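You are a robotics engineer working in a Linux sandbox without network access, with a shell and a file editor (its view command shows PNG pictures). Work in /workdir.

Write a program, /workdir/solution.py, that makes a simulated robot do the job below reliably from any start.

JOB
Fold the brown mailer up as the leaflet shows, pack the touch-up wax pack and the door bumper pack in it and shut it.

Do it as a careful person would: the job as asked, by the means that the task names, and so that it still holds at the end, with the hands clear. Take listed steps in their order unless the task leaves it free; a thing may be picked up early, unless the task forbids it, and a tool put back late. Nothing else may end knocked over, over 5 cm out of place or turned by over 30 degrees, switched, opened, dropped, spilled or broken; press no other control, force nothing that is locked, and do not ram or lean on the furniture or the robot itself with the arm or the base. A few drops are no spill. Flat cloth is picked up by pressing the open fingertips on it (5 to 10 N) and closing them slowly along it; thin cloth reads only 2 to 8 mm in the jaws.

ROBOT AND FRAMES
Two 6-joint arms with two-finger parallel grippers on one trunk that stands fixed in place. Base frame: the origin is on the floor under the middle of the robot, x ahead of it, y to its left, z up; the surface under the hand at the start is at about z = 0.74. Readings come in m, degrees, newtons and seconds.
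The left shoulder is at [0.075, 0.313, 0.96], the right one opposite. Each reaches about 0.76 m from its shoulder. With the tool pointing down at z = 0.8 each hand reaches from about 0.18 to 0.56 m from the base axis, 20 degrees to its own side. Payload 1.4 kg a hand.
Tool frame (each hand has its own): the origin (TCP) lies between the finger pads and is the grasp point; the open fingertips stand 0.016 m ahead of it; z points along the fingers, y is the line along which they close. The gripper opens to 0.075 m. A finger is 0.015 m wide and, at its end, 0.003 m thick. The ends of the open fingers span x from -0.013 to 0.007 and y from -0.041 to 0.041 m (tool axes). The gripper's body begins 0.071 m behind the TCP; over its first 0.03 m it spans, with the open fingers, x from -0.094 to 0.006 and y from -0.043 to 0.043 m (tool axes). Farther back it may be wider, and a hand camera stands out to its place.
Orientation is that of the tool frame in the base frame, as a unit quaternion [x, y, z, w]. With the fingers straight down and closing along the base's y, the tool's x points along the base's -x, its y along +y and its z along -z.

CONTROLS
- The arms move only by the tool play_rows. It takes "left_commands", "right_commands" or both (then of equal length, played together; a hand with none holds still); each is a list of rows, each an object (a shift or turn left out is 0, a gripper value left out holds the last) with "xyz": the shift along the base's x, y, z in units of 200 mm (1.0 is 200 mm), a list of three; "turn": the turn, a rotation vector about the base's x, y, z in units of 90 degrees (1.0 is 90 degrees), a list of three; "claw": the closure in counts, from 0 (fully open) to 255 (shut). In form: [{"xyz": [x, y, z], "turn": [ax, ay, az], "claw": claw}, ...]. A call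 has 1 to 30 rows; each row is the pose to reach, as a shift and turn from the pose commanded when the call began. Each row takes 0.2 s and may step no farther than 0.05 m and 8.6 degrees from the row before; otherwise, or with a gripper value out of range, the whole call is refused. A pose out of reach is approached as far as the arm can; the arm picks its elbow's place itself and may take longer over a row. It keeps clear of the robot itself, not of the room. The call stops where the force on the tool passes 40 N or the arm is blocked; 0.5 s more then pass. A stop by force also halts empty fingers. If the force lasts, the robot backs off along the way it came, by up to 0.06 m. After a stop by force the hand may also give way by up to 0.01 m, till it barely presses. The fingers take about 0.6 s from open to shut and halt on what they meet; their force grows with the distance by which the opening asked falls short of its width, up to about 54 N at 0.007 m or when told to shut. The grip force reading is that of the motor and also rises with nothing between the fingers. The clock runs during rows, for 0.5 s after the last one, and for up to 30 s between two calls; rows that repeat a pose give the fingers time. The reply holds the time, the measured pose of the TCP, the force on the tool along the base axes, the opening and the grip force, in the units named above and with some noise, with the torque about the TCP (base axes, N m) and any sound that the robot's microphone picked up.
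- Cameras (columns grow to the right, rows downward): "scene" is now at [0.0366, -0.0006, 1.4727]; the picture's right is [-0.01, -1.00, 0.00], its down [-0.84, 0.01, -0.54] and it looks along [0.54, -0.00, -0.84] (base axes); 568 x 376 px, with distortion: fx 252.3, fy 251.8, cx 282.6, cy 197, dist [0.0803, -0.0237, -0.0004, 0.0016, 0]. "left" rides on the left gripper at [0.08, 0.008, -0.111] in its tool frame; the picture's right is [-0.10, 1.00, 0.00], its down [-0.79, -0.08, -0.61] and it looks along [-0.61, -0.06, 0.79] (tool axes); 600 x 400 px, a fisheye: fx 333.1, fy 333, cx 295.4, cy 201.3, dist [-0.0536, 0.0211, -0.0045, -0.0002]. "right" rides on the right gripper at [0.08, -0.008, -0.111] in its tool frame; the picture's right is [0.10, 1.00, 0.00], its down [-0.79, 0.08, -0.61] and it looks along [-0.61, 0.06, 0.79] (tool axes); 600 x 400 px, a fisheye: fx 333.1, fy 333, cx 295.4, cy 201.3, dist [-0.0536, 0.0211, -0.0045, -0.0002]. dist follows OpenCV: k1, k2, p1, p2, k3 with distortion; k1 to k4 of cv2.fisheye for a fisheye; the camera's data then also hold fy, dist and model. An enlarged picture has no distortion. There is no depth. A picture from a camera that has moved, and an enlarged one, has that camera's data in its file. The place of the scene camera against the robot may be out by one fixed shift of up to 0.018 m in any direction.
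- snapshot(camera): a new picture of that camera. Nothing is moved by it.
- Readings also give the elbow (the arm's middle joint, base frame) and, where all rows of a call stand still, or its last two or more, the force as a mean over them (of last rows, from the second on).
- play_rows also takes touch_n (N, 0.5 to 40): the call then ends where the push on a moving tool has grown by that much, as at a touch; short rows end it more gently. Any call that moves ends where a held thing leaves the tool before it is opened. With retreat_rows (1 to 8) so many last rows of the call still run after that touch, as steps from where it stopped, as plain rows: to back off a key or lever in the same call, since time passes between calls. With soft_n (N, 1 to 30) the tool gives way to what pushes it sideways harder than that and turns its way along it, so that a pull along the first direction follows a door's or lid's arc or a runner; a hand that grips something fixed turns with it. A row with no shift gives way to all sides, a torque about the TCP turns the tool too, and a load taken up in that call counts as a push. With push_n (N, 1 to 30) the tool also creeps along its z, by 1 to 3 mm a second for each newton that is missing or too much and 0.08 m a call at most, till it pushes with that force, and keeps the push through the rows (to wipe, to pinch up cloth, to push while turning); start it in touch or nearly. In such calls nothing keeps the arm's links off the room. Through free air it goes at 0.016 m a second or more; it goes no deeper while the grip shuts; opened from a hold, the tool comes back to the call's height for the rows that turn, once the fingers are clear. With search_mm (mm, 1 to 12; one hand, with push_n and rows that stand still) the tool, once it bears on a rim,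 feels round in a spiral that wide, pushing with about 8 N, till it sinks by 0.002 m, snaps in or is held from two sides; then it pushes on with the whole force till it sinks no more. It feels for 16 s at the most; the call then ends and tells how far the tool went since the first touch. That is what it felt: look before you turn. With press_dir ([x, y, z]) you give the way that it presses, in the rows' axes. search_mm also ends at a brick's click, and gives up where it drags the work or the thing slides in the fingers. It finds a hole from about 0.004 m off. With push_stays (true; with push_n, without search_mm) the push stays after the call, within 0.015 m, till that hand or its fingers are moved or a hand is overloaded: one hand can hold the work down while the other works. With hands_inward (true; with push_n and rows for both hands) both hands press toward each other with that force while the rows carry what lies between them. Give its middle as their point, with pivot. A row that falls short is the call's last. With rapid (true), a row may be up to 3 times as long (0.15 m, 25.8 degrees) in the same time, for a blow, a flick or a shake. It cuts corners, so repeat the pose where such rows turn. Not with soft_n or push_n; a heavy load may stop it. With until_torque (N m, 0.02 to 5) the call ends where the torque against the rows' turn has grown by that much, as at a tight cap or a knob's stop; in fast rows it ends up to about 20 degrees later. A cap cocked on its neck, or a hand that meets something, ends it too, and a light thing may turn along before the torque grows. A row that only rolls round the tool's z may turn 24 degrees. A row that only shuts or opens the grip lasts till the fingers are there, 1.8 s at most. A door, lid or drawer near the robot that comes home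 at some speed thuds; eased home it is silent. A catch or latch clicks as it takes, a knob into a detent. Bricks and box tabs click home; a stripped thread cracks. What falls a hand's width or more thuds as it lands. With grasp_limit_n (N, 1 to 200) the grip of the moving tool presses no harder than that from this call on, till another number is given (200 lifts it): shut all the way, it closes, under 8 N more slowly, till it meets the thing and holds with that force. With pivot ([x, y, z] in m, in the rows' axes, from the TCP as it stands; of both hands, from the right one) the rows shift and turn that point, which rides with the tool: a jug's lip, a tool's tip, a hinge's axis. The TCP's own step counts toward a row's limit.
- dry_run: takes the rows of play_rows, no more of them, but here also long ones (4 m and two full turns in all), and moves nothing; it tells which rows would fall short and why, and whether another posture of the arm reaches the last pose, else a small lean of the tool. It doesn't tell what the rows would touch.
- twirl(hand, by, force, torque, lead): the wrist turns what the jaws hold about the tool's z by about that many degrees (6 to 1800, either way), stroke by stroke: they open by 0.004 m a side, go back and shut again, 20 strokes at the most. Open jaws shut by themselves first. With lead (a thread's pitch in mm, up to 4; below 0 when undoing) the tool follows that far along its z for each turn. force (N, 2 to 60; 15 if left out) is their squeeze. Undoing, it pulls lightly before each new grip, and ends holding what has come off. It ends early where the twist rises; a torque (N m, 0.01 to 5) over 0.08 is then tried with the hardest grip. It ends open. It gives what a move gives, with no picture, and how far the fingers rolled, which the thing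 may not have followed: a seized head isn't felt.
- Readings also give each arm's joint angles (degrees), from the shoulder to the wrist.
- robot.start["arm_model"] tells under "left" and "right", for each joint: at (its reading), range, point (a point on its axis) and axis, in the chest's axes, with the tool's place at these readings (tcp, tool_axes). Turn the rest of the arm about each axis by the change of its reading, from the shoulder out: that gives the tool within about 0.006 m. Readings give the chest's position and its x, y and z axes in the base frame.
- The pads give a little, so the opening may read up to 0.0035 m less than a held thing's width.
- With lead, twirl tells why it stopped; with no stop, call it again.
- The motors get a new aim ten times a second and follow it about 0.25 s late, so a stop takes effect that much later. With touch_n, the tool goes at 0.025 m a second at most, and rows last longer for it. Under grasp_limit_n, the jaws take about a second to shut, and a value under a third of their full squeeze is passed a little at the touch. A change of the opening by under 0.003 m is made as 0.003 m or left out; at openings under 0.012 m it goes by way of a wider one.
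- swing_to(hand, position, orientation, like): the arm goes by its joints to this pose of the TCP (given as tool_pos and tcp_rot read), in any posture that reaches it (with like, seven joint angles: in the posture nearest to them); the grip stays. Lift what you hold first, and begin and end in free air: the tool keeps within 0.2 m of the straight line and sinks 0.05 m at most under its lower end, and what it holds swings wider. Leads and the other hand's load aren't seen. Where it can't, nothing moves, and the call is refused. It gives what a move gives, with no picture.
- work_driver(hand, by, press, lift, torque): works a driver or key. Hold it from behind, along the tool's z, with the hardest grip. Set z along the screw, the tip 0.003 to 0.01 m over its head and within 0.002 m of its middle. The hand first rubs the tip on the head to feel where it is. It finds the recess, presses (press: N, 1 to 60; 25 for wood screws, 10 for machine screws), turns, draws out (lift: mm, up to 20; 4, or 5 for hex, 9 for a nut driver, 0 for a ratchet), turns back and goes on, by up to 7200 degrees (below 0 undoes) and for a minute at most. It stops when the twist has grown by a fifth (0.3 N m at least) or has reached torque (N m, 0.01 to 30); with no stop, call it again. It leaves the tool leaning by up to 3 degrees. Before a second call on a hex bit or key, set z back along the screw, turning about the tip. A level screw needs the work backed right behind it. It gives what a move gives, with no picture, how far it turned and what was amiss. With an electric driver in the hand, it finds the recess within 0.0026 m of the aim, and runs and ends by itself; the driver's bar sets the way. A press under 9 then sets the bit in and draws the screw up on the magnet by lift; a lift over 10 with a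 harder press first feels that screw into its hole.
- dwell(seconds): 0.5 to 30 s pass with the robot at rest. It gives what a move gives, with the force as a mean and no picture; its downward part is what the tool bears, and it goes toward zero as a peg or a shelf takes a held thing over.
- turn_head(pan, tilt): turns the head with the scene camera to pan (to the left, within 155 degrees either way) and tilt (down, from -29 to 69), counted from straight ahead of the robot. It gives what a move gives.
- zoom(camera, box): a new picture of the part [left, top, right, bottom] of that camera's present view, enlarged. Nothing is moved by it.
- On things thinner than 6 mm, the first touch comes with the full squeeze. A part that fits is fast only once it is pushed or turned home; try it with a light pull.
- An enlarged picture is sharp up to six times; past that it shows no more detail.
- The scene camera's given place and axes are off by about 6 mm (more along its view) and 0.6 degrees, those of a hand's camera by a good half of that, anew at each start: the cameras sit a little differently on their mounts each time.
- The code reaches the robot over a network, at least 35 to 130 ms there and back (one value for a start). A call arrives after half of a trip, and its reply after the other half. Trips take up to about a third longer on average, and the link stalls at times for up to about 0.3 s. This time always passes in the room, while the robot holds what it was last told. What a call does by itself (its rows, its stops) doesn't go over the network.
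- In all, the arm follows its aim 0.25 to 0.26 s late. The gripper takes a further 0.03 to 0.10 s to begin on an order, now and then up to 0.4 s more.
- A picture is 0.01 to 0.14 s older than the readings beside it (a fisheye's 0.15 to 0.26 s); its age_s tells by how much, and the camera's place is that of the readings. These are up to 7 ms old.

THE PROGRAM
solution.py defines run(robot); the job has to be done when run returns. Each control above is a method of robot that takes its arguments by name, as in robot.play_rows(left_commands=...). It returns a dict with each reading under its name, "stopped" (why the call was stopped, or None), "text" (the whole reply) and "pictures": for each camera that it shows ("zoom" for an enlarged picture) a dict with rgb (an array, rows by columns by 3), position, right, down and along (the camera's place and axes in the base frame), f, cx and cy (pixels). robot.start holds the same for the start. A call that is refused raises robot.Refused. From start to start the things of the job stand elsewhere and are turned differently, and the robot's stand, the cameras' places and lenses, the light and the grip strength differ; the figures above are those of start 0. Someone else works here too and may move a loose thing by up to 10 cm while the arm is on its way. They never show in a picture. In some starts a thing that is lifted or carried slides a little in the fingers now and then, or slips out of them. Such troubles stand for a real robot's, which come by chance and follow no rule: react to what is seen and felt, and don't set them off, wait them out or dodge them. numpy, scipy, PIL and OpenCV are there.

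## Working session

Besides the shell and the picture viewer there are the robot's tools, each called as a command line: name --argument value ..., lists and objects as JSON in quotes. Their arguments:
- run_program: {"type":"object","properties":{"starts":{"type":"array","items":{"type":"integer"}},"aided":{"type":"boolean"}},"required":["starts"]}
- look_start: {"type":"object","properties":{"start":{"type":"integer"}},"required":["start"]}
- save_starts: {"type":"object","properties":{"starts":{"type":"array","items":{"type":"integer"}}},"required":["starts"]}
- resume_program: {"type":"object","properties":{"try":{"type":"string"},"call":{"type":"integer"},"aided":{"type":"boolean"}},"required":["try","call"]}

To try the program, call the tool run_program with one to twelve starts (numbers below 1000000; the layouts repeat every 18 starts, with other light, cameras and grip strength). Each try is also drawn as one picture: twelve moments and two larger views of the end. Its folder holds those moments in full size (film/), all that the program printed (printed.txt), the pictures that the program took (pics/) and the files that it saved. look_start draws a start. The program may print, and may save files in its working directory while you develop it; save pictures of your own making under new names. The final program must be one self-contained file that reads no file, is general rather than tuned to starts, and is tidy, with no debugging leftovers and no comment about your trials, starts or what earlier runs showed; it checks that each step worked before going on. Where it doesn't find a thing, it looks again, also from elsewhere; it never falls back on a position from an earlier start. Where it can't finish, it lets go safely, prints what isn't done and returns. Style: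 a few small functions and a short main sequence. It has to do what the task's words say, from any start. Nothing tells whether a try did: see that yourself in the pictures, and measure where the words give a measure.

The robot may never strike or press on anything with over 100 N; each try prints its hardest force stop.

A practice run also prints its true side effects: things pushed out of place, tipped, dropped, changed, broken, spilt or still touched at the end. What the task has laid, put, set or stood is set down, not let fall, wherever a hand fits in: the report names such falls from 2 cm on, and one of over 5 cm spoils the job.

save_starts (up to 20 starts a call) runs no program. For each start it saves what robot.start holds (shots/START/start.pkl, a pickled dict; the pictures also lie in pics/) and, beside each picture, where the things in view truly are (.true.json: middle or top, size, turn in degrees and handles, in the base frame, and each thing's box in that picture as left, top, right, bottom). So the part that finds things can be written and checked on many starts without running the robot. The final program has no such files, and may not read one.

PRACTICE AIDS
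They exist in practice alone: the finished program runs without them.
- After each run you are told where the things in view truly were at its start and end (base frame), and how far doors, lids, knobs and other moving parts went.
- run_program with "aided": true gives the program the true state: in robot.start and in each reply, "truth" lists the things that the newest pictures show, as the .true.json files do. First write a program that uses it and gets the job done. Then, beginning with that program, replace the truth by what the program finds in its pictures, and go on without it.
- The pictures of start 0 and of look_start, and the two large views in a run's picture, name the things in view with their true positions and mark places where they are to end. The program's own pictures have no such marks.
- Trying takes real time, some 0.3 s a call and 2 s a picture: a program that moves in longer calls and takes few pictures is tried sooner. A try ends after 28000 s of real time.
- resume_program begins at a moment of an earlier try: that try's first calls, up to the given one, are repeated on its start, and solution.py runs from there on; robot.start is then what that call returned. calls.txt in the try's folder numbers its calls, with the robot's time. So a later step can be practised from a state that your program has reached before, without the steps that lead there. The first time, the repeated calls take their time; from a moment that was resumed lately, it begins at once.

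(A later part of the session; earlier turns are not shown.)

```bash
cd /workdir; cat src/e_steps.py src/f_fold.py
```

```text
# ---------------------------------------------------------------- moving and holding the mailer

def on_table(shape, point):
    return spin(0, 0, shape["yaw"]) @ point + (shape["x"], shape["y"], TABLE)


def sliding_spots(rig, target):
    """A spot on the card for each hand: far apart, and in easy reach before and after the slide."""
    def strain(arm, spot):
        places = [on_table(shape, spot) for shape in (rig.shape, target)]
        return max(max(0, 280 - x, np.hypot(x - 75, arm.sign * y - 305) - 500, -arm.sign * y) for x, y, _ in places)
    spots = [(0, 195), (0, 125), (30, 125)] + [(-88, 118), (88, 118), (185, 108)] * (rig.shape.get("back wall", 0) < 10)
    pairs = [(np.array([*a, CARD]), np.array([b[0], -b[1], CARD])) for a in spots for b in spots]
    best = max(pairs, key=lambda pair: np.linalg.norm(pair[0] - pair[1]) - 5 * sum(map(strain, rig.arms, pair)))
    return dict(zip(rig.arms, best))


def slide(rig, **target):
    """Presses a fingertip on either side of the mailer and slides it to the target x, y and yaw."""
    start, target = rig.shape, {**rig.shape, **target}
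    stages = [{name: start[name] + part * (target[name] - start[name]) for name in ("x", "y", "yaw")}
              for part in np.linspace(0, 1, 7)]
    routes = {}
    for arm, spot in sliding_spots(rig, target).items():
        tips, axes = [on_table(stage, spot) for stage in stages], posture(arm, 15, 0, -10)
        pulls = 4 * unit(np.gradient(tips, axis=0)) + (0, 0, -8)
        routes[arm] = [Goal(tips[0] + (0, 0, rise), axes, jaws=0) for rise in (70, 10)]
        routes[arm] += [Goal(tip, axes, pull) for tip, pull in zip(tips[:1] + tips, [np.array([0, 0, -8]), *pulls])]
    rig.move({arm: route[:1] for arm, route in routes.items()})
    rig.move({arm: route[1:] for arm, route in routes.items()}, 7)
    rig.shape = target
    let_go(rig, *rig.arms)
    park(rig)


def let_go(rig, *arms):
    """Eases the fingertips' push off where they stand, and lifts them."""
    rig.move({arm: [Goal(arm.true_pose()[0] + (0, 0, rise), arm.goal.axes, np.array([0, 0, push]))
                    for rise, push in ((0, -5), (0, 0), (40, 0))] for arm in arms}, 12)


def hold(rig, arm, spot, axes, force=(0, 0, -20)):
    """Presses the card to the table with a fingertip."""
    rig.move({arm: [rig.goal((*spot, 110), axes)]})
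    rig.move({arm: [rig.goal((*spot, 12), axes), *(rig.goal((*spot, CARD), axes, push) for push in (0 * UP, -8 * UP, force))]}, 10)


def on_flap(rig, name, angle, reach, along, behind=0):
    """In the mailer's frame: the point so far from a flap's crease, along it and behind it, with the flap at an angle."""
    _, hinge, outward, _ = PANELS[name]
    axes, origin = panel_frames({**rig.shape, name: angle, "x": 0, "y": 0, "yaw": 0})[name]
    return origin + axes @ (hinge + reach * outward + along * abs(outward[[1, 0, 2]]) - behind * UP) - TABLE * UP


def pad_goal(rig, point, axes, toward, force=(0, 0, 0), jaws=40):
    """A goal that puts one finger's end at a point, with the other finger toward the given side of it."""
    return rig.goal(point + axes[:, 1] * np.sign(axes[:, 1] @ toward) * jaws / 2, axes, force, abs(jaws))


def pry(rig, arm, name, width, along, axes, force, rise):
    """Lifts a flat flap's edge by the friction of a finger's pad till it stays ajar, then gets the pad under it."""
    inward, edge = -PANELS[name].outward, on_flap(rig, name, 0, width, along, CARD / 2)

    def pad(point, push=(0, 0, 0)):
        return pad_goal(rig, point, axes, inward, push)

    def missed():
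        return (arm.true_pose()[0] - arm.goal.tip) @ spin(0, 0, rig.shape["yaw"])

    def landing(push):
        return [pad(edge - 9 * inward + 10 * UP), pad(edge - 9 * inward, -2.5 * UP), pad(edge, push * inward - 2.5 * UP)]

    def lifted(angle):
        radial, rising = cos(angle) * inward - sin(angle) * UP, sin(angle) * inward + cos(angle) * UP
        return pad(edge + width * (inward - radial) + give * radial, force * (radial + min(0.5, angle / 30) * rising))
    rig.move({arm: [pad(edge - 12 * inward + 70 * UP)]})
    rig.move({arm: [pad(edge - 12 * inward + 12 * UP), pad(edge - 12 * inward - 4 * UP, -4 * UP)]}, 6)
    edge[2] += missed()[2] - 4
    log('pry', name, 'table', edge[2], missed())
    rig.move({arm: landing(force)}, 6)
    start, give = rig.place_of(arm), missed() @ inward
    log('  miss', missed())
    for arc in (3, 10, 20), (28,), (36,), (44,), (52,):
        rig.move({arm: [*map(lifted, arc)]}, 4)
        log('  ', arc[-1], rig.place_of(arm) - start)
        if rig.place_of(arm)[2] - start[2] > rise:
            break
    rig.call("dwell", seconds=4); show(rig, arm, 'pry')
    rig.move({arm: [pad(edge - 10 * inward + 20 * UP), *landing(2)]}, 6)
    show(rig, arm, 'bite')


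def push_goal(rig, name, angle, reach, along, behind, axes, force, jaws=0):
    """A goal that pushes a flap shut: with the closed fingers, or with the pad of the trailing one if they are open."""
    point, beyond = (on_flap(rig, name, angle, reach, along, depth) for depth in (behind, behind - 1))
    return pad_goal(rig, point, axes, -PANELS[name].outward, force * (beyond - point), jaws)


def rim_goal(rig, name, angle, width, along, axes, force, overlap=16):
    """A goal that pushes a flap shut with the pad of one open finger, which reaches so far past the flap's edge."""
    edge, face, beyond = (on_flap(rig, name, angle, width - back, along, depth) for back, depth in ((0, 1.5), (overlap, 1.5), (0, 0.5)))
    point = edge + overlap * axes[:, 2] if axes[:, 2] @ (beyond - edge) < 0 else face
    point[2] = max(point[2], 4)
    return pad_goal(rig, point, axes, -PANELS[name].outward, force * (beyond - edge), 26)


def push_along(rig, arm, route, force, most):
    """Follows goals whose forces are of unit size, pushing as hard as it takes; the holding hand braces against it."""
    holder, held = rig.other(arm), rig.other(arm).goal
    for goal in route:
        brace = held._replace(force=held.force - 0.6 * force * goal.force * (1, 1, 0))
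        rig.move({arm: [goal._replace(force=force * goal.force)], holder: [brace]}, 8)
        force = np.clip(force + (goal.tip - arm.true_pose()[0]) @ goal.force / 4 + most / 20, 0, most)
        show(rig, arm, 'f%.1f' % force)
    return held


def overbend(rig, arm, route, force, most):
    """Follows a route that folds a flap well past square, waits for the crease to take a set, and eases back."""
    held = push_along(rig, arm, route, force, most)
    rig.call("dwell", seconds=8); peek(rig, 'bent', (0, 0, 50), 220)
    back = [goal._replace(force=0 * UP) for goal in route[-2:len(route) // 3:-1]]
    rig.move({arm: back, rig.other(arm): [held]}, 10)


def draw_back(rig, arm, distance=80):
    """Draws the fingers back along their length."""
    rig.move({arm: [arm.goal._replace(tip=arm.goal.tip - distance * arm.goal.axes[:, 2], force=0 * UP)]}, 15)


def enter(rig, arm, goal, distance=80):
    """Brings the fingers to a goal along their length."""
    rig.move({arm: [goal._replace(tip=goal.tip - distance * goal.axes[:, 2], force=0 * UP)]})
    rig.move({arm: [goal]}, 12)


def hold_floor(rig, arm):
    hold(rig, arm, (-20, arm.sign * 33), posture(arm, 14, 8), -18 * UP)


def hold_side_flap(rig, arm, u):
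    hold(rig, arm, (u, arm.sign * 138), posture(arm, 39, -4), -18 * UP)


# ---------------------------------------------------------------- folding the box

def lift_lid(rig):
    """Takes the flat lid by its right wing and lifts it till the back wall stays ajar."""
    left, right, wing = *rig.arms, "right lid wing"

    def grip(angle, jaws=0, force=0):
        rig.shape["back wall"] = angle
        axes = spin(0, -angle, 0) @ posture(right, 38, 15 - 0.55 * angle)
        return rig.goal(on_flap(rig, wing, 52, 24, 172), axes, force * np.array([-sin(angle), 0, cos(angle)]), jaws)
    hold(rig, left, (175, 55), posture(left, 10, 15), (0, -2, -17))
    pry(rig, right, wing, 53.4, 190, posture(right, 10, 20), 7, 23)
    arc = [push_goal(rig, wing, angle, reach, along, CARD / 2, posture(right, lean, 18), 2.5, 40)
           for angle, reach, along, lean in ((5, 45, 190, 10), (20, 45, 190, 10), (35, 42, 188, 14), (50, 36, 182, 24))]
    rig.move({right: [*arc, grip(0, 12), *[grip(0)] * 4]}, 6, grasp_limit_n=15); show(rig, right, 'pinch'); peek(rig, 'pinch', (90, -60, 50), 170)
    let_go(rig, left)
    hold(rig, left, (-35, 62), posture(left, 38, roll=90), -13 * UP)
    rig.move({right: [grip(angle, 0, 2) for angle in range(12, 97, 12)]}, 8)
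    rig.call("dwell", seconds=5); show(rig, right, 'lifted'); peek(rig, 'lifted', (90, -60, 50), 170)
    rig.move({right: [grip(80), grip(65), grip(58), grip(58, 30)]}, 8, grasp_limit_n=200)
    draw_back(rig, right)
    let_go(rig, left)


def bend_back_wall(rig):
    """Gets behind the lid and pushes the back wall over."""
    left, right, ajar = *rig.arms, rig.shape["back wall"]

    def behind(angle, gap, lean, v=-52, force=1):
        return push_goal(rig, "back wall", angle, 102, v, gap, posture(right, lean, 4), force)
    hold_side_flap(rig, left, -15)
    beside = behind(ajar, 55, 55, -175, 0)
    rig.move({right: [beside._replace(tip=beside.tip + (0, -20, 60)), beside]})
    rig.move({right: [behind(ajar, 55, 55, force=0)]}, 15); show(rig, right, 'under'); peek(rig, 'under', (90, -60, 50), 170)
    route = [behind(*stage) for stage in ((52, 28, 55), (70, 15, 55), (90, 7, 52), (110, 4, 45), (125, 3, 40), (135, 3, 35), (144, 3, 30))
             if stage[0] > ajar]
    overbend(rig, right, route, 1, 3)
    rig.move({right: [behind(70, 20, 55, force=0)]}, 10)
    draw_back(rig, right)
    let_go(rig, left)


def crack_front_wall(rig):
    """Holds the front wall flat and tips the rest up by the left wing, till the crease between them stays ajar."""
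    left, right, wing = *rig.arms, "left lid wing"
    crease, back = on_flap(rig, "front wall", 0, 0, 0), rig.shape["back wall"]

    def grip(tilt, jaws=0, force=0):
        rig.shape["back wall"] = back - 0.36 * tilt
        tipped, arm = spin(0, -tilt, 0), on_flap(rig, wing, 0, 26, 182) - crease
        axes = tipped @ spin(0, 90 - rig.shape["back wall"], 0) @ posture(left, 48, roll=90)
        return rig.goal(crease + tipped @ arm, axes, force * tipped @ unit(np.cross(arm, (0, 1, 0))), jaws)
    hold(rig, right, (-90, -25), posture(right, 44, 0, 30, 115), -15 * UP)
    enter(rig, left, grip(0, 55))
    rig.move({left: [grip(0)] * 5}, grasp_limit_n=15); show(rig, left, 'pinch'); peek(rig, 'pinch', (0, 0, 80), 220)
    rig.move({left: [grip(tilt, 0, 1.5) for tilt in range(10, 51, 10)]}, 8)
    rig.call("dwell", seconds=6); show(rig, left, 'tipped'); peek(rig, 'tipped', (0, 0, 80), 220)
    rig.move({left: [grip(38), grip(27)]}, 8)
    let_go(rig, right)
    draw_back(rig, right, 60); peek(rig, 'free', (0, 0, 80), 220)
    rig.move({left: [grip(15), grip(0), grip(0, 40)]}, 8, grasp_limit_n=200)
    draw_back(rig, left)


def bend_front_wall(rig):
    left, right, ajar = *rig.arms, rig.shape["front wall"]

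    def behind(angle, force=1):
        return rim_goal(rig, "front wall", angle, 62.4, 20, posture(right, -33 + angle / 12, 37, -90), force)
    hold(rig, left, (22, 64), posture(left, 45, 0, 3, 92), -22 * UP)
    under = behind(ajar - 4, 0)
    rig.move({right: [under._replace(tip=under.tip + (-12, 0, 80))]})
    rig.move({right: [under._replace(tip=under.tip + (-12, 0, 0)), under]}, 10)
    overbend(rig, right, [behind(angle) for angle in range(35, 146, 11) if angle > ajar], 2, 8)
    draw_back(rig, right)
    let_go(rig, left)


def fold_ears(rig, arm):
    """Folds the ears on an arm's side in, while the other arm holds the side flap across from them."""
    hold_side_flap(rig, rig.other(arm), -8)
    for end, along, axes in ("back", 72, posture(arm, 52, 0, 25, 130)), ("front", -71, posture(arm, 47, roll=90)):
        ear = f"{arm.side} {end} ear"
        if rig.shape.get(ear, 0) < 76:
            route = [push_goal(rig, ear, angle, 42, along, 4, axes, 1)
                     for angle in np.r_[np.linspace(rig.shape.get(ear, 0) - 20, 70, 5), 90, 110, 130, 146]]
            enter(rig, arm, route[0]._replace(force=0 * UP), 60)
            overbend(rig, arm, route[1:], 0.5, 3)
            draw_back(rig, arm)
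    let_go(rig, rig.other(arm))


def side_panels(arm):
    return [f"{arm.side} {part}" for part in ("outer wall", "wall top", "inner wall")]


def raise_side(rig, arm):
    """Pries the end of a side flap up and lifts it till the outer wall stays half up."""
    outer, top, inner = side_panels(arm)

    def rim(raised, curled, lean):
        rig.shape.update({outer: raised, top: curled / 2})
        return rim_goal(rig, inner, curled / 2, 60.6, 0, posture(arm, lean, 10), 1)
    hold_floor(rig, rig.other(arm))
    pry(rig, arm, top, 67.4, 0, posture(arm, 10, 10), 5, 38); peek(rig, 'pried', (0, arm.sign * 120, 30), 170)
    overbend(rig, arm, [rim(*stage) for stage in ((3, 22, 20), (15, 28, 30), (30, 33, 30), (45, 37, 30), (60, 40, 30), (75, 42, 30))], 1, 4)
    draw_back(rig, arm)
    let_go(rig, rig.other(arm))


def roll_side(rig, arm):
    """Rolls the inner wall over with one finger while the other backs the outer wall, and pinches its tabs home."""
    outer, top, inner = side_panels(arm)
    raised, curled = rig.shape[outer], rig.shape.get(top, 0) + rig.shape.get(inner, 0)

    def behind(raised, curled, lean, jaws=60, gap=3.5, force=1):
        rig.shape.update({outer: raised, top: curled / 2})
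        return push_goal(rig, inner, curled / 2, 41, -16, gap, posture(arm, lean, 15), force, -jaws)
    hold_floor(rig, rig.other(arm))
    enter(rig, arm, behind(raised, curled, 35, gap=18, force=0), 60); peek(rig, 'behind', (0, arm.sign * 80, 60), 170)
    stages = (55, 35, 35), (70, 45, 32), (82, 56, 29), (91, 70, 26), (93, 84, 23), (93, 100, 20)
    held = push_along(rig, arm, [behind(*stage) for stage in stages if stage[0] > raised], 1.5, 6); peek(rig, 'level', (0, arm.sign * 80, 60), 170)
    for curled in 118, 136, 152, 166, 176:
        goal = behind(91, curled, (180 - curled) / 4, 10 + 43 * sin(curled), 2, 4)
        rig.move({arm: [goal._replace(force=goal.force * UP)], rig.other(arm): [held]}, 5, grasp_limit_n=25); show(rig, arm, 'c%d' % curled); peek(rig, '', (0, arm.sign * 80, 60), 130)
    shut = rig.goal((-16, arm.sign * 90, 22), posture(arm, 0, 15))
    rig.move({arm: [shut] * 4}); show(rig, arm, 'shut'); peek(rig, '', (0, arm.sign * 80, 60), 130)
    rig.move({arm: [shut._replace(force=-12 * UP)] * 3}, 6); show(rig, arm, 'press'); peek(rig, '', (0, arm.sign * 80, 60), 130)
    rig.call("dwell", seconds=4)
    rig.move({arm: [shut, shut._replace(jaws=28)]}, 10, grasp_limit_n=200)
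    draw_back(rig, arm)
    let_go(rig, rig.other(arm))
```

```bash
cd /workdir; cat src/dev.py xc.py x.py mk.sh l.sh; cat chk.py fake.py
```

```text
# ================================================================ DEV
import pickle, base64, traceback, time
SHORT={'front wall':'F','back wall':'B','left front ear':'lfe','right front ear':'rfe','left back ear':'lbe','right back ear':'rbe','left outer wall':'lo','left wall top':'lt','left inner wall':'li','right outer wall':'ro','right wall top':'rt','right inner wall':'ri','lid':'L','left lid wing':'lw','right lid wing':'rw','tuck flap':'T'}
LOG=open('log.txt','w'); REC=[]; PICS=[]
def fmt(x,n=0):
    if isinstance(x,(np.ndarray,list,tuple)): return ' '.join(fmt(v,n) for v in x)
    if isinstance(x,(float,np.floating)): return '%.*f'%(n,x)
    return str(x)
def log(*a,n=1): print(*[fmt(x,n) for x in a],file=LOG,flush=True)
_call=Rig.call
def call(rig,name,**k):
    r=_call(rig,name,**k); rig.n=getattr(rig,'n',0)+1
    extra=[l for l in r['text'].split('\n') if l.strip() and not l.startswith(('left_','right_','time','chest','head','taken')) and 'joints allow' not in l and 'its own' not in l]
    if r['stopped'] or extra: log(rig.n,name,r['stopped'],str(extra)[-260:])
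    if r.get('truth') and r.get('pictures'): rig.truth={t['name']:t for t in r['truth']}
    if name in('play_rows','dwell'):
        rig.last={k:v for k,v in r.items() if k not in('text','truth','pictures')}
        REC.append(dict(n=rig.n,r=rig.last,arms={a.side:dict(q=a.joints,aim=a.aim,drift=a.drift,fr=a.friction,cmd=tuple(a.command)[:2],goal=tuple(a.goal)) for a in rig.arms if a.side+'_commands' in k}))
    return r
Rig.call=call
def true_shape(rig):
    T=getattr(rig,'truth',{}); m=T.get('brown mailer'); s={k:T['brown mailer '+k]['now'] for k in SHORT if 'brown mailer '+k in T}
    if m: s.update(x=m['centre'][0]*1e3,y=m['centre'][1]*1e3,yaw=(m['yaw']+270)%360-180,tilt=m['tilt'],z=m['centre'][2]*1e3)
    def slope(*names):
        for n in names:
            t=T.get('brown mailer '+n)
            if t and m:
                a=np.array(t['axis'])*(1 if n.startswith('left') else -1)*(-1 if 'front' in n else 1); u=spin(0,0,s['yaw'])@(-1 if 'front' in n else 1,0,0)
                return float(np.degrees(np.arctan2(a[2],a@u)))
    for k,names in ('back wall',('left back ear','right back ear')),('front wall',('left front ear','right front ear')):
        if k not in s and slope(*names) is not None: s[k]=slope(*names)
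    w=slope('left lid wing','right lid wing')
    if 'lid' not in s and w is not None and 'back wall' in s: s['lid']=(w-s['back wall']+90)%360-90
    return s
def tlog(rig,tag=''):
    s=true_shape(rig)
    log(rig.n,tag,'TRUE',[s.get(k,'?') for k in('x','y','yaw')],'tilt %s z %s'%(s['tilt'],s['z']) if s.get('tilt') or s.get('z',0)>742.5 else '',' '.join('%s=%.0f'%(v,s[k]) for k,v in SHORT.items() if abs(s.get(k,0))>=1),n=0)
def peek(rig,tag='',at=(0,0,30),half=130):
    c=rig.goal(np.array(at,float),DOWN).tip
    v=scene_view(rig,[c+(0,half,0),c-(0,half,0)],0); tlog(rig,tag); PICS.append((rig.n,tag,dict(rig.shape),true_shape(rig),tuple(v.camera))); return v
def show(rig,arm,tag=''):
    Y=spin(0,0,rig.shape['yaw']); t,R=arm.true_pose()
    log(rig.n,tag,arm.side[0],'tip',fmt(rig.place_of(arm),1),'err',fmt((t-arm.goal.tip)@Y,1),'rot',fmt(turn_between(arm.goal.axes,R)@Y,1),'F',fmt(np.array(rig.last[arm.side+'_force'])@Y),'w',fmt(arm.width,1))
def follow(rig):
    """take the mailer's pose from the truth, as a change since calibration"""
    s=true_shape(rig); a,b=rig.anchor; d=b['yaw']-a['yaw']; p=spin(0,0,d)@[s['x']-a['x'],s['y']-a['y'],0]
    rig.shape.update(x=b['x']+p[0],y=b['y']+p[1],yaw=s['yaw']+d)
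def save(rig,name):
    d={k:v for k,v in rig.__dict__.items() if k!='robot'}
    o=rig.overview; d['overview']=({k:v for k,v in o.picture.items() if k!='rgb'},o.colours.shape,tuple(o.camera))
    d['arms']=[{**a.__dict__,'mount':tuple(a.mount),'goal':tuple(a.goal),'command':tuple(a.command)} for a in rig.arms]; del d['left'],d['right']
    pickle.dump(d,open('ck_%s.pkl'%name,'wb')); log('CHECKPOINT',name,'call',rig.n)
def load(robot,blob):
    d=pickle.loads(base64.b64decode(blob)); rig=Rig.__new__(Rig); rig.__dict__.update(d); rig.robot=robot; arms=[]
    for s in d['arms']:
        a=Arm.__new__(Arm); a.__dict__.update(s); a.goal=Goal(*s['goal']); a.command=Goal(*s['command']); a.mount=Camera(*s.get('mount',(0,0))); arms.append(a)
    rig.arms=rig.left,rig.right=tuple(arms); p,sh,cam=d['overview']
    rig.overview=View({**p,'rgb':np.zeros(sh,np.uint8)}); rig.overview.camera=Camera(*cam); return rig
def run(robot):
    rig=load(robot,CHECKPOINT) if CHECKPOINT else Rig(robot)
    try: experiment(rig)
    except Exception: log(traceback.format_exc()[-700:])
    pickle.dump((REC,PICS),open('rec.pkl','wb'))
def start(rig):
    t=time.process_time(); support,trust,fit,shots,mounts=calibrate(rig)
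    log('support',support,'trust',np.sort(trust)[:6],'scene',fit.values,fit.support.mean(),'cpu',time.process_time()-t,n=2)
    peek(rig,'cal',(60,0,0),300); log('shape',list(rig.shape.values())); rig.anchor=(true_shape(rig),dict(rig.shape))
    pickle.dump([(a.side,q,v.picture) for a,q,v in shots],open('shots.pkl','wb')); save(rig,'cal')
def go(rig,arm,tag,*goals,pace=6,at=None,half=110):
    rig.move({arm:list(goals)},pace); show(rig,arm,tag)
    if at is not None: peek(rig,tag,at,half)
def hpeek(rig,arm,tag='',box=(150,130,450,330)):
    rig.call('zoom',camera=arm.side,box=list(box)); tlog(rig,tag)
def tsurvey(rig,tag):
    """truth-based survey; keeps the picture and the truth for offline work"""
    park(rig); T={}
    for at in (70,0,130),(-30,110,30),(-30,-110,30):
        c=rig.goal(np.array(at,float),DOWN).tip; scene_view(rig,[c+(0,110,0),c-(0,110,0)],0); T.update(rig.truth)
    v=scene_view(rig,[on_table(rig.shape,p) for p in ((-125,235,0),(-125,-235,0),(100,0,235))]); rig.truth={**T,**rig.truth}
    before=dict(rig.shape); s=true_shape(rig); follow(rig); rig.shape.update({k:s[k] for k in SHORT if k in s}); tlog(rig,tag)
    pickle.dump(dict(tag=tag,picture=v.picture,camera=tuple(v.camera),before=before,shape=dict(rig.shape),truth=rig.truth),open('sv_%03d_%s.pkl'%(rig.n,tag),'wb')); save(rig,tag)
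def step(rig,tag,f,*a,**k):
    f(rig,*a,**k); tsurvey(rig,tag)
def experiment(rig):
    rig.shape['back wall']=73; arm=rig.right
    outer, top, inner = side_panels(arm)
    raised, curled = rig.shape[outer], rig.shape.get(top, 0) + rig.shape.get(inner, 0)
    def behind(raised, curled, lean, jaws=60, gap=3.5, force=1,r=41):
        rig.shape.update({outer: raised, top: curled / 2})
        return push_goal(rig, inner, curled / 2, r, -10, gap, posture(arm, lean, 15), force, -jaws)
    hold_floor(rig, rig.other(arm))
    enter(rig, arm, behind(raised, curled, 35, gap=18, force=0,r=20), 60)
    stages = (55, 20, 35), (70, 30, 32), (82, 42, 29), (90, 60, 26), (91, 80, 23)
    held = push_along(rig, arm, [behind(*stage,r=r) for stage,r in zip(stages,(20,18,16,14,12)) if stage[0] > raised], 1.5, 9); peek(rig, 'level', (0, arm.sign * 40, 60), 130)
    save(rig,'level')
    ax=posture(arm,15,10); out=np.array([0,-1.,0])
    def at(v,f,fv=0,fu=0): return pad_goal(rig,np.array([-6,v,66.]),ax,out,np.array([fu,fv,-f]),60)
    def st(tag,*g,pace=8): rig.move({arm:list(g)},pace); show(rig,arm,tag); peek(rig,'',(0,-40,60),130)
    st('10',at(-80,10)); st('22',at(-80,22)); rig.call('dwell',seconds=10); peek(rig,'dwell',(0,-40,60),130)
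    st('wig v',*[at(-80,22,s*5) for s in (1,-1)*4],pace=10)
    st('wig v',*[at(-80,22,s*8) for s in (1,-1)*4],pace=10)
    st('wig u',*[at(-80,22,0,s*5) for s in (1,-1)*4],pace=10)
    st('pump',*[at(-80,f) for f in (8,26)*4],pace=20)
#!/bin/bash
# ./mk.sh [checkpoint file]
cd /workdir; cat src/[a-h]_*.py > core.py
{ cat core.py src/dev.py xc.py x.py; if [ -n "$1" ]; then echo "CHECKPOINT='$(base64 -w0 $1)'"; else echo "CHECKPOINT=None"; fi; } > solution.py
python3 -m py_compile solution.py
#!/bin/bash
cd /workdir; r=$(ls -d runs/* | sort -t/ -k2 -n | tail -1); sed 's/ rot [^F]*F/ F/' $r/log.txt | cut -c1-170
"""design aid: clearance of the gripper to the panels"""
from core import *
import pickle
ZS=[16,8,-8,-11,-31,-43,-49,-52,-57]; XS=[-5,-12,-25,-28,-45,-60,-80,-92,-92]; TS=[2.3,3.5,6,7,15,20,23,24,24]
def cloud(w):
    P=[];L=[]
    for z in np.r_[np.arange(16,-10,-2.),np.arange(-10,-72,-4.)]:
        x0=np.interp(-z,-np.array(ZS),XS); t=np.interp(-z,-np.array(ZS),TS)
        for s in (1,-1):
            for x in np.linspace(x0,6.5,int((6.5-x0)/3)+2):
                for y in np.linspace(0,t,int(t/3)+2):
                    if y in(0,t) or x in(x0,6.5) or z==16: P.append((x,s*(w/2+y),z)); L.append(('tip' if z>6 else 'fin')+('' if w<5 else '+-'[s<0]))
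    def box(x0,x1,y0,y1,z0,z1,l):
        for x in np.linspace(x0,x1,int((x1-x0)/5)+2):
            for y in np.linspace(y0,y1,int((y1-y0)/5)+2):
                for z in np.linspace(z0,z1,int((z1-z0)/5)+2):
                    if x in(x0,x1) or y in(y0,y1) or z in(z0,z1): P.append((x,y,z)); L.append(l)
    box(-94,6,-43,43,-88,-71,'rail'); box(-74,-14,-30,30,-150,-88,'wrist'); box(-14,95,-16,16,-125,-101,'cam')
    return np.array(P)-(0,0,16),np.array(L)
CL={}
def slab(P,outline):
    a=outline; b=np.roll(a,-1,0); d=P[:,None,:2]-a; e=b-a; f=np.clip((d*e).sum(-1)/(e*e).sum(-1),0,1)
    dist=np.linalg.norm(d-f[...,None]*e,axis=-1).min(1); c=e[:,0]*d[...,1]-e[:,1]*d[...,0]
    dist[(c>=0).all(1)|(c<=0).all(1)]=0
    return np.hypot(dist,np.maximum(abs(P[:,2])-1.4,0))
ck=pickle.load(open('runs/011_start15/ck_cal.pkl','rb')); ARMS={}
for st in ck['arms']:
    A=Arm.__new__(Arm); A.__dict__.update(st); A.offsets=np.zeros(6); ARMS[A.side]=A
L_,R_=ARMS['left'],ARMS['right']
AB={'front wall':'F','back wall':'B','left front ear':'lfe','right front ear':'rfe','left back ear':'lbe','right back ear':'rbe','left outer wall':'lo','left wall top':'lt','left inner wall':'li','right outer wall':'ro','right wall top':'rt','right inner wall':'ri','lid':'L','left lid wing':'lw','right lid wing':'rw','tuck flap':'T','floor':'floor'}
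def tube(a,b,r):
    d=unit(b-a); e=unit(np.cross(d,(.3,.5,.8))); f=np.cross(d,e); n=int(np.linalg.norm(b-a)/8)+2
    ring=np.array([cos(t)*e+sin(t)*f for t in range(0,360,15)])
    return np.vstack([p+r*ring for p in np.linspace(a,b,n)]+[p+r*k*ring for p in (a,b) for k in (.3,.65)])
def body(arm,tip,R,w,x,y):
    if w not in CL: CL[w]=cloud(w)
    C,Lb=CL[w]; o=np.array([x,y,0.]); T=np.array(tip,float)+(x,y,TABLE)
    q=arm.solve(T,R,arm.home); t,RR,Pv,S=arm.chain(q); Pv=Pv-o
    parts=[(C@R.T+T-o,Lb)]
    for l,P in ('m5',tube(Pv[4]-70*S[4],Pv[4]+58*S[4],32)),('m4',tube(Pv[3]-38*S[3],Pv[3]+38*S[3],35)),('fore',tube(Pv[3],Pv[2],33)): parts.append((P,np.full(len(P),l)))
    return np.vstack([p for p,_ in parts]),np.concatenate([l for _,l in parts]),q,np.linalg.norm(t-T)
def check(tag,arm,tip,R,w=0,x=385,y=0,near=8,other=None,f=(0,0,0),**ang):
    shape=dict(x=0,y=0,yaw=0,**{k:ang[v] for k,v in AB.items() if v in ang})
    P,Lb,q,miss=body(arm,tip,R,w,x,y); out=[]
    for n,(ax,o) in panel_frames(shape).items():
        d=slab((P-o)@ax,PANELS[n].outline)
        s=' '.join('%s%.0f'%(l,d[Lb==l].min()) for l in sorted(set(Lb[d<near])))
        if s: out.append(AB[n]+':'+s)
    if other:
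        from scipy.spatial import cKDTree
        Q,Lq,_,_=body(*other,x,y); d,k=cKDTree(Q).query(P); i=d.argmin(); out.append('OTHER %s-%s %.0f'%(Lb[i],Lq[k[i]],d[i]))
    arm.aim=q; arm.drift=np.zeros(6); g=Goal(np.array(tip,float)+(x,y,TABLE),R,np.array(f,float)); c=arm.lead(g); cam=c.tip+c.axes@(95,0,-131)
    if cam[0]<200 and 760<cam[2]<890: out.append('STAND cam x%.0f z%.0f'%(cam[0],cam[2]))
    if np.linalg.norm(c.tip-g.tip)>100: out.append('LEAD %.0f %.0f'%(np.linalg.norm(c.tip-g.tip),np.linalg.norm(turn_between(R,c.axes))))
    big=~np.char.startswith(Lb,'tip')&~np.char.startswith(Lb,'fin'); low=P[big,2].min()-TABLE
    m=np.minimum(q-arm.limits[:,0],arm.limits[:,1]-q); m[2]=q[2]-40
    print('%-10s'%tag,np.round(tip).astype(int),'| '+', '.join(out),'| low %.0f j%d %.0f'%(low,m.argmin()+1,m.min()),'MISS %.0f'%miss if miss>.5 else '')
def flap(name,angle,reach,along,behind=0,**ang):
    _,hinge,outward,_=PANELS[name]; sh={**dict(x=0,y=0,yaw=0),**{k:ang[v] for k,v in AB.items() if v in ang},name:angle}
    axes,origin=panel_frames(sh)[name]
    return origin+axes@(hinge+reach*outward+along*abs(outward[[1,0,2]])-behind*UP)-TABLE*UP
def clear(arm,tip,R,w=0,x=385,y=0,skip=(),**ang):
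    """smallest clearance (and to what), penetration proxy of skipped panels"""
    shape=dict(x=0,y=0,yaw=0,**{k:ang[v] for k,v in AB.items() if v in ang})
    P,Lb,q,miss=body(arm,tip,R,w,x,y); P=P[::2]; Lb=Lb[::2]; best=(99,'')
    for n,(ax,o) in panel_frames(shape).items():
        if AB[n] in skip: continue
        loc=(P-o)@ax; k=abs(loc[:,2])<best[0]+2
        if k.any():
            d=slab(loc[k],PANELS[n].outline)
            if d.min()<best[0]: best=(d.min(),AB[n]+':'+Lb[k][d.argmin()])
    m=np.minimum(q-arm.limits[:,0],arm.limits[:,1]-q); m[2]=q[2]-40
    if m.min()<best[0]: best=(m.min(),'j%d'%(m.argmin()+1))
    if miss>.5: best=(-99,'miss')
    return best
"""runs the steps on a kinematic stand-in and reports joint, stand and lead margins"""
import core, pickle, traceback, sys
from core import *
for n in 'show','log','peek','hpeek': setattr(core,n,lambda *a,**k:None)
ck=pickle.load(open('runs/034_start11/ck_cal.pkl','rb'))
class Fake(Rig):
    def __init__(s,**shape):
        s.arms=[]
        for st in ck['arms']:
            A=Arm.__new__(Arm); A.__dict__.update(st); A.goal=Goal(*st['goal']); A.command=Goal(*st['command']); A.offsets=np.zeros(6); s.arms.append(A)
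        s.arms=s.left,s.right=tuple(s.arms); s.shape=shape; s.seen={}
    def call(s,name,**k): return dict(stopped=None,text='')
    def move(s,routes,pace=30,**o):
        paths=in_step({a:[a.goal,*r] for a,r in routes.items()},pace,min(5.5,pace/2))
        where='/'.join('%s:%d'%(f.name,f.lineno) for f in traceback.extract_stack()[:-1] if 'core' in f.filename)
        for a,p in paths.items():
            for g in p:
                c=a.lead(g); q=a.aim+a.torques(a.aim,g.force)[1]/STIFFNESS; a.joints=a.aim; a.width=g.jaws or 0
                m=np.minimum(q-a.limits[:,0],a.limits[:,1]-q); m[2]=a.aim[2]-35; cam=c.tip+c.axes@(95,0,-131)
                bad={'j%d'%(m.argmin()+1):m.min()-6,'miss':1-np.linalg.norm(a.true_pose()[0]-g.tip),'lead':125-np.linalg.norm(c.tip-g.tip)}
                if 770<cam[2]<880: bad['stand']=cam[0]-175
                for k,v in bad.items():
                    if v<0: key=(where,a.side[0],k); s.seen[key]=min(s.seen.get(key,0),v)
        return dict(stopped=None,text='')
def test(f,*args,xs=(375,),yaws=(0,),**shape):
    for x in xs:
      for yaw in yaws:
        r=Fake(**{**dict(x=x,y=0,yaw=yaw),**{k.replace('_',' '):v for k,v in shape.items()}}); park(r)
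        f(r,*[getattr(r,a) if a in('left','right') else a for a in args]); park(r)
        print(f.__name__,args,x,yaw,'; '.join('%s %s %s %.0f'%(*k,v) for k,v in r.seen.items()) or 'ok')
```

```bash
cd /workdir; cat src/b_sight.py src/d_calib.py; cat tools.py
```

```text
# ---------------------------------------------------------------- pictures

Camera = namedtuple("Camera", "origin axes")


def shifted(camera, change, pivot):
    """The camera shifted by change[:3] and turned by change[3:] about the pivot."""
    turn = spin(*change[3:])
    return Camera(pivot + turn @ (camera.origin - pivot) + change[:3], turn @ camera.axes)


class View:
    """A picture with its lens and the camera's place."""

    def __init__(self, picture):
        self.picture = picture
        self.camera = Camera(np.array(picture["position"]) * 1e3,
                             np.array([picture["right"], picture["down"], picture["along"]]).T)
        self.colours = cv2.GaussianBlur(np.log(picture["rgb"].astype(np.float32) + 8), (0, 0), 0.7)
        self.masks = None

    def project(self, points, camera=None):
        camera, lens = camera or self.camera, self.picture
        x, y, z = np.moveaxis((points - camera.origin) @ camera.axes, -1, 0)
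        k = lens.get("dist", np.zeros(5))
        if lens.get("model") == "fisheye":
            radius = np.hypot(x, y) + 1e-9
            angle = np.minimum(np.arctan2(radius, z), 1.4)
            gain = angle * np.polyval([k[3], k[2], k[1], k[0], 1], angle ** 2) / radius
            x, y = x * gain, y * gain
        else:
            x, y = x / z, y / z
            square = x * x + y * y
            gain = np.polyval([k[4], k[1], k[0], 1], square) + 2 * (k[2] * y + k[3] * x)
            x, y = x * gain + k[3] * square, y * gain + k[2] * square
        return np.stack([lens["f"] * x + lens["cx"], lens.get("fy", lens["f"]) * y + lens["cy"]], -1)

    def sample(self, pixels, image=None):
        image = self.colours if image is None else image
        grid = pixels.reshape(-1, pixels.shape[-2], 2).astype(np.float32)
        values = cv2.remap(image, grid, None, cv2.INTER_LINEAR, borderMode=cv2.BORDER_REPLICATE)
        return values.reshape(pixels.shape[:-1] + image.shape[2:])

    def shows(self, pixels, margin=3):
        return ((pixels > margin) & (pixels < np.array(self.colours.shape[1::-1]) - 1 - margin)).all(-1)

    def mask_strangers(self, card_pixels):
        """Marks what is not brown: near something dark and grey (an arm), and grey at all."""
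        soft = cv2.blur(self.colours, (3, 3))
        warmth, light = soft[..., 0] - soft[..., 2], soft[..., 1]
        card_warmth, card_light = self.sample(card_pixels[None], np.dstack([warmth, light]))[0].T
        brown = np.percentile(card_warmth, 70)
        grey = cv2.morphologyEx(np.uint8(warmth < 0.45 * brown), cv2.MORPH_OPEN, np.ones((9, 9)))
        dark = cv2.dilate(grey & (light < np.median(card_light[card_warmth >= brown])), np.ones((7, 7)))
        self.masks = np.dstack([dark, grey]).astype(np.float32)


def cross_sections(view, marks, camera, reach):
    """For each mark: its pixel, its normal there, px per mm along that, and a strip of pixels across it."""
    points, halves, normals, _ = marks
    middle, start, end, beside = view.project(np.array([points, points - halves, points + halves, points + normals]), camera)
    along = 0.42 * (end - start)
    across = unit(along)[:, ::-1] * (1, -1)
    scale = (across * (beside - middle)).sum(1)
    across *= np.where(scale < 0, -1, 1)[:, None]
    strips = (middle[:, None, None] + along[:, None, None] * np.linspace(-1, 1, 10)[:, None, None]
              + across[:, None, None] * np.arange(-reach, reach + 1)[:, None])
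    return middle, across, abs(scale), strips


def card_evidence(view, marks, camera, reach):
    """How clearly each mark of the card shows at each offset across it."""
    middle, across, scale, strips = cross_sections(view, marks, camera, reach + 10)
    if view.masks is None:
        view.mask_strangers(middle[view.shows(middle)])
    colours = view.sample(strips).mean(1)
    dark, grey = np.moveaxis(view.sample(strips, view.masks).mean(1), -1, 0)
    slope = gaussian_filter1d(colours, 0.8, axis=1, order=1)
    strength = np.hypot(slope.mean(-1), 1.5 * (slope[..., 0] - slope[..., 2])) / 0.04 * np.roll(grey < 0.3, 4, 1)
    slot = marks.kinds == SLOT
    width = np.clip(np.where(slot, 2.4, 1.7) * scale, 1, 5)
    for size in 1, 1.4, 2, 2.8, 4, 5.6:
        lines = (marks.kinds != EDGE) & (abs(np.log(width / size)) <= 0.18)
        valley = gaussian_filter1d(colours[lines].mean(-1), size, axis=1, order=2, truncate=5) * size ** 2
        strength[lines] = np.maximum(valley, 0) / np.where(slot[lines], 0.3, 0.025)[:, None] * (grey[lines] < 0.9)
    length = np.linalg.norm(strips[:, 0, 0] - strips[:, -1, 0], axis=1)
    weight = np.minimum(1, length / 12) * np.minimum(1, scale / 0.4) * np.array([0.6, 1, 3, 0])[marks.kinds]
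    evidence = strength ** 2 / (1 + strength ** 2) * weight[:, None] * view.shows(strips).all(1) * (dark < 0.05)
    return middle, across, evidence[:, 10:-10]


def finger_evidence(view, marks, camera, reach):
    """How clearly the picture brightens outward across each mark of a finger's outline."""
    middle, across, _, strips = cross_sections(view, marks, camera, reach)
    slope = gaussian_filter1d(np.exp(view.sample(strips)[..., 0]).mean(1), 0.8, axis=1, order=1).clip(0) / 10
    return middle, across, slope / np.sqrt(1 + slope ** 2)


def nearest_peaks(evidence, tolerance):
    """The offset and weight of each row's best peak, favouring those within the tolerance of the middle."""
    reach = evidence.shape[1] // 2
    before, here, after = evidence[:, :-2], evidence[:, 1:-1], evidence[:, 2:]
    offsets = np.arange(1 - reach, reach)
    weights = here * (here >= before) * (here > after) * np.exp(-0.5 * (offsets / tolerance) ** 2)
    exact = offsets + np.clip((after - before) / (2 * (2 * here - before - after) + 1e-6), -0.5, 0.5)
    best = np.arange(len(here)), weights.argmax(1)
    return exact[best], weights[best]


def sensitivity(view, model, values, middle, across):
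    """How far each mark moves across itself for a unit of each of the model's values."""
    moved = [model(values + step) for step in np.eye(len(values)) * 0.01]
    return np.array([((view.project(marks.points, camera) - middle) * across).sum(1) for marks, camera in moved]).T / 0.01


def search(view, model, values, spread, reach, evidence_of=card_evidence):
    """Roughly the values, within the spread, with which model(values) = (marks, camera) meets the picture."""
    middle, across, evidence = evidence_of(view, *model(values), reach)
    near = view.shows(middle, -40)
    slopes = sensitivity(view, model, values, middle, across)[near]
    evidence = (evidence - cv2.blur(evidence, (31, 1)))[near]
    random = np.random.default_rng(0)
    guesses = random.normal(size=(15000, len(values))) * spread
    for blur in 6, 5, 4, 3, 2.5, 2:
        offsets = np.clip(np.rint(guesses @ slopes.T).astype(int) + reach, 0, 2 * reach)
        scores = gaussian_filter1d(evidence, blur, axis=1)[np.arange(len(evidence)), offsets].sum(1)
        best = guesses[np.argsort(-scores)[:100]]
        guesses = np.vstack([best, np.repeat(best, 30, 0) + random.normal(size=(3000, len(values))) * spread * blur / 20])
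    return values + best[0]


Fit = namedtuple("Fit", "values information support")


def refine(view, model, values, spread, evidence_of=card_evidence, tolerances=(5, 4, 3, 2, 2, 2)):
    """The exact values near the given ones, and how well each mark then shows."""
    prior, start = np.diag(1 / np.asarray(spread, float) ** 2), values
    for tolerance in tolerances:
        middle, across, evidence = evidence_of(view, *model(values), int(2.5 * tolerance) + 1)
        offsets, weights = nearest_peaks(evidence, tolerance)
        slopes, step = sensitivity(view, model, values, middle, across), np.zeros(len(values))
        for _ in range(4):
            trust = weights / ((tolerance / 2) ** 2 + (offsets - slopes @ step) ** 2)
            information = slopes.T @ (slopes * trust[:, None]) + prior
            step = np.linalg.solve(information, slopes.T @ (trust * offsets) - prior @ (values - start))
        values = values + step
    return Fit(values, information, weights * np.exp(-offsets ** 2 / 2))


# ---------------------------------------------------------------- finding the mailer, and the hands against it

TABLE_CORNER, TABLE_CELL = np.array([60.0, -560.0]), 2.0
FINGER = np.array([(6.5, 23.5, -52), (6.5, 12, -25), (6.5, 5.7, -8), (6.5, 3.8, 6), (6, 2.3, 15), (6, -0.25, 15),
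                   (-5.3, -0.25, 15), (-12.4, -0.25, 8), (-26, -0.25, -11), (-38, -0.25, -31)])


def scene_view(rig, points, margin=25):
    """An enlarged picture around the points, with the scene camera's known error taken out."""
    pixels = rig.overview.project(np.array(points, float))
    middle, size = (pixels.max(0) + pixels.min(0)) / 2, np.ptp(pixels, axis=0) + margin
    whole = np.array(rig.overview.colours.shape[1::-1])
    size = whole * min(1, max(size / whole))
    corner = np.clip(middle - size / 2, 0, whole - size)
    view = View(rig.call("zoom", camera="scene", box=[*map(int, corner), *map(int, corner + size)])["pictures"]["zoom"])
    view.camera = rig.overview.camera
    return view


def top_view(view, height=0):
    """The picture laid out on a level over the table: rows along x, columns along y."""
    cells = np.moveaxis(np.mgrid[:380, :560], 0, -1) * TABLE_CELL + TABLE_CORNER
    pixels = view.project(np.dstack([cells, np.full(cells.shape[:2], TABLE + height)]))
    return view.sample(pixels), view.shows(pixels)


def band_pass(image):
    return cv2.GaussianBlur(image, (0, 0), 1.2) - cv2.GaussianBlur(image, (0, 0), 5)


def blank_guesses(view):
    """Shapes at which a drawing of the blank, darker than the table and creased, matches the picture."""
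    colours, shown = top_view(view)
    warmth = cv2.blur(colours[..., 0] - colours[..., 2], (3, 3))
    brown = cv2.erode(np.uint8(shown & (warmth > 0.55 * np.median(warmth[shown]))), np.ones((9, 9)))
    image = cv2.copyMakeBorder(np.tanh(band_pass(colours.mean(-1)) / 0.02) * brown, *[160] * 4, cv2.BORDER_CONSTANT)
    guesses = []
    for yaw in range(-180, 180, 3):
        drawing = np.zeros((321, 321), np.float32)
        for panel in PANELS.values():
            corners = np.int32(16 * (160 + panel.outline @ spin(0, 0, yaw)[1::-1, :2].T / TABLE_CELL))
            cv2.fillPoly(drawing, [corners], -1, shift=4)
            cv2.polylines(drawing, [corners], True, -2, shift=4)
        _, score, _, cell = cv2.minMaxLoc(cv2.matchTemplate(image, band_pass(drawing), cv2.TM_CCORR))
        guesses.append((score, *TABLE_CORNER + TABLE_CELL * np.array(cell[::-1]), yaw))
    return [dict(x=x, y=y, yaw=yaw) for _, x, y, yaw in sorted(guesses, reverse=True)]


def shape_model(view, shape, names):
    def model(values):
        return placed_marks({**shape, **dict(zip(names, values))}, view.camera.origin), view.camera
    return model, np.array([shape.get(name, 0) for name in names], float)


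def fit_pose(view, shape, spread=(6, 6, 2)):
    """The shape with its place on the table fitted to the picture, and the share of its marks that show."""
    names = "x", "y", "yaw"
    model, values = shape_model(view, shape, names)
    fit = refine(view, model, search(view, model, values, np.array(spread), 50), spread)
    return {**shape, **dict(zip(names, fit.values))}, fit.support.mean()


def finger_marks():
    """The outline of the open fingers as the hand's camera sees it, in tool axes from the fingertips."""
    rows = []
    for sign in 1, -1:
        outline = (FINGER + (0, OPEN / 2, -TIP)) * (1, sign, 1)
        for a, b in zip(outline, outline[1:]):
            rows += [(a + part * (b - a), (b - a) / 7, sign * unit(np.cross(a - (80, 0, -127), b - a)), EDGE)
                     for part in (0.2, 0.5, 0.8)]
    return Marks(*map(np.array, zip(*rows)))


def find_mount(arm, views):
    """Where a hand's camera truly sits, in tool axes from the fingertips, by the fingers in its pictures."""
    mean = View({**views[-1].picture, "rgb": np.mean([view.picture["rgb"] for view in views], 0)})
    told = Camera((mean.camera.origin - arm.read_tip) @ arm.read_axes, arm.read_axes.T @ mean.camera.axes)
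    marks, spread = finger_marks(), np.repeat([3.5, 0.35], 3)

    def model(change):
        return marks, shifted(told, change, told.origin)
    rough = search(mean, model, np.zeros(6), spread, 40, finger_evidence)
    return model(refine(mean, model, rough, spread, finger_evidence, (3, 2, 2, 1.5)).values)[1]


def sighting(rig, arm, joints, view, mount, wide):
    """What a hand's picture tells: its pose error, how sure that is, and how the unknowns would explain it."""
    tip, axes, pivots, shafts = arm.chain(joints + arm.bend(joints))
    camera = Camera(tip + axes @ mount.origin, axes @ mount.axes)
    marks = placed_marks(rig.shape, camera.origin)

    def model(change):
        return marks, shifted(camera, change, tip)
    change = np.zeros(6)
    for spread, reach in [((9, 3.2), 80), ((3, 1.2), 30)] if wide else []:
        change = search(view, model, change, np.repeat(spread, 3), reach)
    fit = refine(view, model, change, np.repeat([8, 4], 3), tolerances=(4, 3, 2, 2))
    sureness = np.linalg.inv(2 * np.linalg.inv(fit.information) + np.diag(np.repeat([0.4, 0.08], 3) ** 2))
    slopes, first = np.zeros((6, 21)), 3 + 9 * rig.arms.index(arm)
    slopes[:2, :2] = -np.eye(2)
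    slopes[:, 2] = [*np.radians([tip[1] - rig.shape["y"], rig.shape["x"] - tip[0]]), 0, 0, 0, -1]
    slopes[:, first:first + 6] = np.hstack([np.radians(np.cross(shafts, tip - pivots)), shafts]).T
    slopes[3:, first + 6:first + 9] = axes
    return fit.values, sureness, slopes


def fit_hands(rig, shots, mounts):
    """Fits the mailer's place, the joints' offsets and the cameras' tilts to the pictures; the share that agree."""
    prior = np.diag(1 / np.array([12, 12, 1] + 2 * [1, 2.5, 2.5, 2.5, 2, 2, 0.3, 0.3, 0.3]) ** 2)
    total = np.zeros(21)
    for wide in True, False, False:
        errors, sureness, slopes = map(np.array, zip(*(sighting(rig, *shot, mounts[shot[0]], wide) for shot in shots)))
        trust = np.ones(len(shots))
        for scale in 400, 200, 100, 50, 30, 30, 30:
            weighted = np.einsum("n,nij,nik->njk", trust, slopes, sureness)
            step = np.linalg.solve(prior + (weighted @ slopes).sum(0), np.einsum("njk,nk", weighted, errors) - prior @ total)
            misses = errors - slopes @ step
            trust = 1 / (1 + (np.einsum("ni,nij,nj->n", misses, sureness, misses) / scale) ** 2)
        total += step
        rig.shape.update({name: rig.shape[name] + change for name, change in zip(("x", "y", "yaw"), step)})
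        for arm, change in zip(rig.arms, step[3:].reshape(2, 9)):
            arm.offsets = arm.offsets + change[:6]
            mounts[arm] = shifted(mounts[arm], np.r_[0, 0, 0, change[6:]], np.zeros(3))
    return trust


def park(rig, *arms):
    rig.move({arm: [Goal(np.array([270, arm.sign * 420, 950.0]), DOWN)] for arm in arms or rig.arms})


def take_shots(rig, arm):
    """Pictures of the blank from the postures in which the hand will work."""
    shots = []
    for x, y, height, lean, pitch, turn in ((380, 150, 110, 10, 0, 0), (430, 170, 80, 45, 0, 0), (340, 200, 90, 40, 0, 20),
                                            (340, 90, 80, 20, 0, 30), (330, 20, 100, 0, 10, 30), (410, 0, 80, 25, 0, 0),
                                            (440, 80, 120, 45, 15, 10), (370, 110, 75, 0, 20, -10),
                                            (400, 130, 90, 0, 40, -90), (310, 50, 80, -15, 25, -90)):
        tip = np.array([x, arm.sign * y, TABLE + height])
        rig.move({arm: [Goal(tip, posture(arm, lean, pitch, turn), jaws=OPEN)]})
        shots.append((arm, arm.joints, View(rig.call("snapshot", camera=arm.side)["pictures"][arm.side])))
    return shots, find_mount(arm, [view for _, _, view in shots])


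def find_blank(rig):
    rig.overview = View(rig.call("snapshot", camera="scene")["pictures"]["scene"])
    guesses = blank_guesses(scene_view(rig, [(x, y, TABLE) for x in (150, 740) for y in (-330, 330)], 0))
    view = scene_view(rig, placed_marks(guesses[0], rig.overview.camera.origin).points)
    rig.shape, support = fit_pose(view, guesses[0])
    return view, support


def calibrate(rig):
    park(rig)
    rig.call("turn_head", pan=0, tilt=62)
    view, support = find_blank(rig)
    shots, mounts = [], {}
    for arm in rig.arms:
        more, mounts[arm] = take_shots(rig, arm)
        shots += more
        park(rig, arm)
    trust = fit_hands(rig, shots, mounts)
    marks, pivot = placed_marks(rig.shape, view.camera.origin), np.array([rig.shape["x"], rig.shape["y"], TABLE])

    def model(change):
        return marks, shifted(view.camera, change, pivot)
    spread = np.repeat([15, 0.8], 3)
    fit = refine(view, model, search(view, model, np.zeros(6), spread, 60), spread)
    rig.overview.camera = model(fit.values)[1]
    for arm in rig.arms:
        arm.goal, arm.mount = Goal(*arm.true_pose(arm.aim)), mounts[arm]
    return support, trust, fit, shots, mounts
import json, cv2, numpy as np, glob
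def load(path):
    c=json.load(open(path.replace('.png','.json')))
    for k in ('position','right','down','along','dist'):
        if k in c: c[k]=np.array(c[k],float)
    c['rgb']=cv2.imread(path)[:,:,::-1].copy()
    return c
def proj(c,P):
    P=np.asarray(P,float); q=(P-c['position'])@np.array([c['right'],c['down'],c['along']]).T
    x,y=q[...,0]/q[...,2],q[...,1]/q[...,2]
    if c.get('model')=='fisheye':
        r=np.hypot(q[...,0],q[...,1])+1e-12; t=np.arctan2(r,q[...,2]); k=c['dist']
        d=t*(1+k[0]*t**2+k[1]*t**4+k[2]*t**6+k[3]*t**8); x,y=q[...,0]/r*d,q[...,1]/r*d
    elif 'dist' in c:
        k=c['dist']; r=x*x+y*y; g=1+k[0]*r+k[1]*r*r+k[4]*r**3
        x,y=x*g+2*k[2]*x*y+k[3]*(r+2*x*x),y*g+k[2]*(r+2*y*y)+2*k[3]*x*y
    return np.stack([c['f']*x+c['cx'],c.get('fy',c['f'])*y+c['cy']],-1)
def sheet(files,out,cols=3,w=568):
    ims=[]
    for f in files:
        i=cv2.imread(f) if isinstance(f,str) else f
        i=cv2.resize(i,(w,int(w*2/3)),interpolation=cv2.INTER_AREA if w<i.shape[1] else cv2.INTER_CUBIC)
        if isinstance(f,str): cv2.putText(i,f.split('/')[-1][:-4],(4,16),0,0.5,(0,255,255),1)
        ims.append(i)
    while len(ims)%cols: ims.append(ims[0]*0)
    cv2.imwrite(out,np.vstack([np.hstack(ims[k:k+cols]) for k in range(0,len(ims),cols)]))
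if __name__=='__main__':
    import sys
    run=sorted(glob.glob('runs/*'),key=lambda s:int(s.split('/')[1].split('_')[0]))[-1] if sys.argv[1]=='last' else glob.glob('runs/%s*'%sys.argv[1])[0]
    fs=[f for f in sorted(glob.glob(run+'/pics/*.png')) if not f.split('/')[-1].startswith('000')]
    cols=int(sys.argv[2]) if len(sys.argv)>2 else 3
    w=int(sys.argv[3]) if len(sys.argv)>3 else 480
    if len(sys.argv)>4: fs=eval('fs[%s]'%sys.argv[4])
    import os; os.path.exists('tmp/a.png') and os.remove('tmp/a.png')
    print(run,len(fs)); fs and sheet(fs,'tmp/a.png',cols,w)
```

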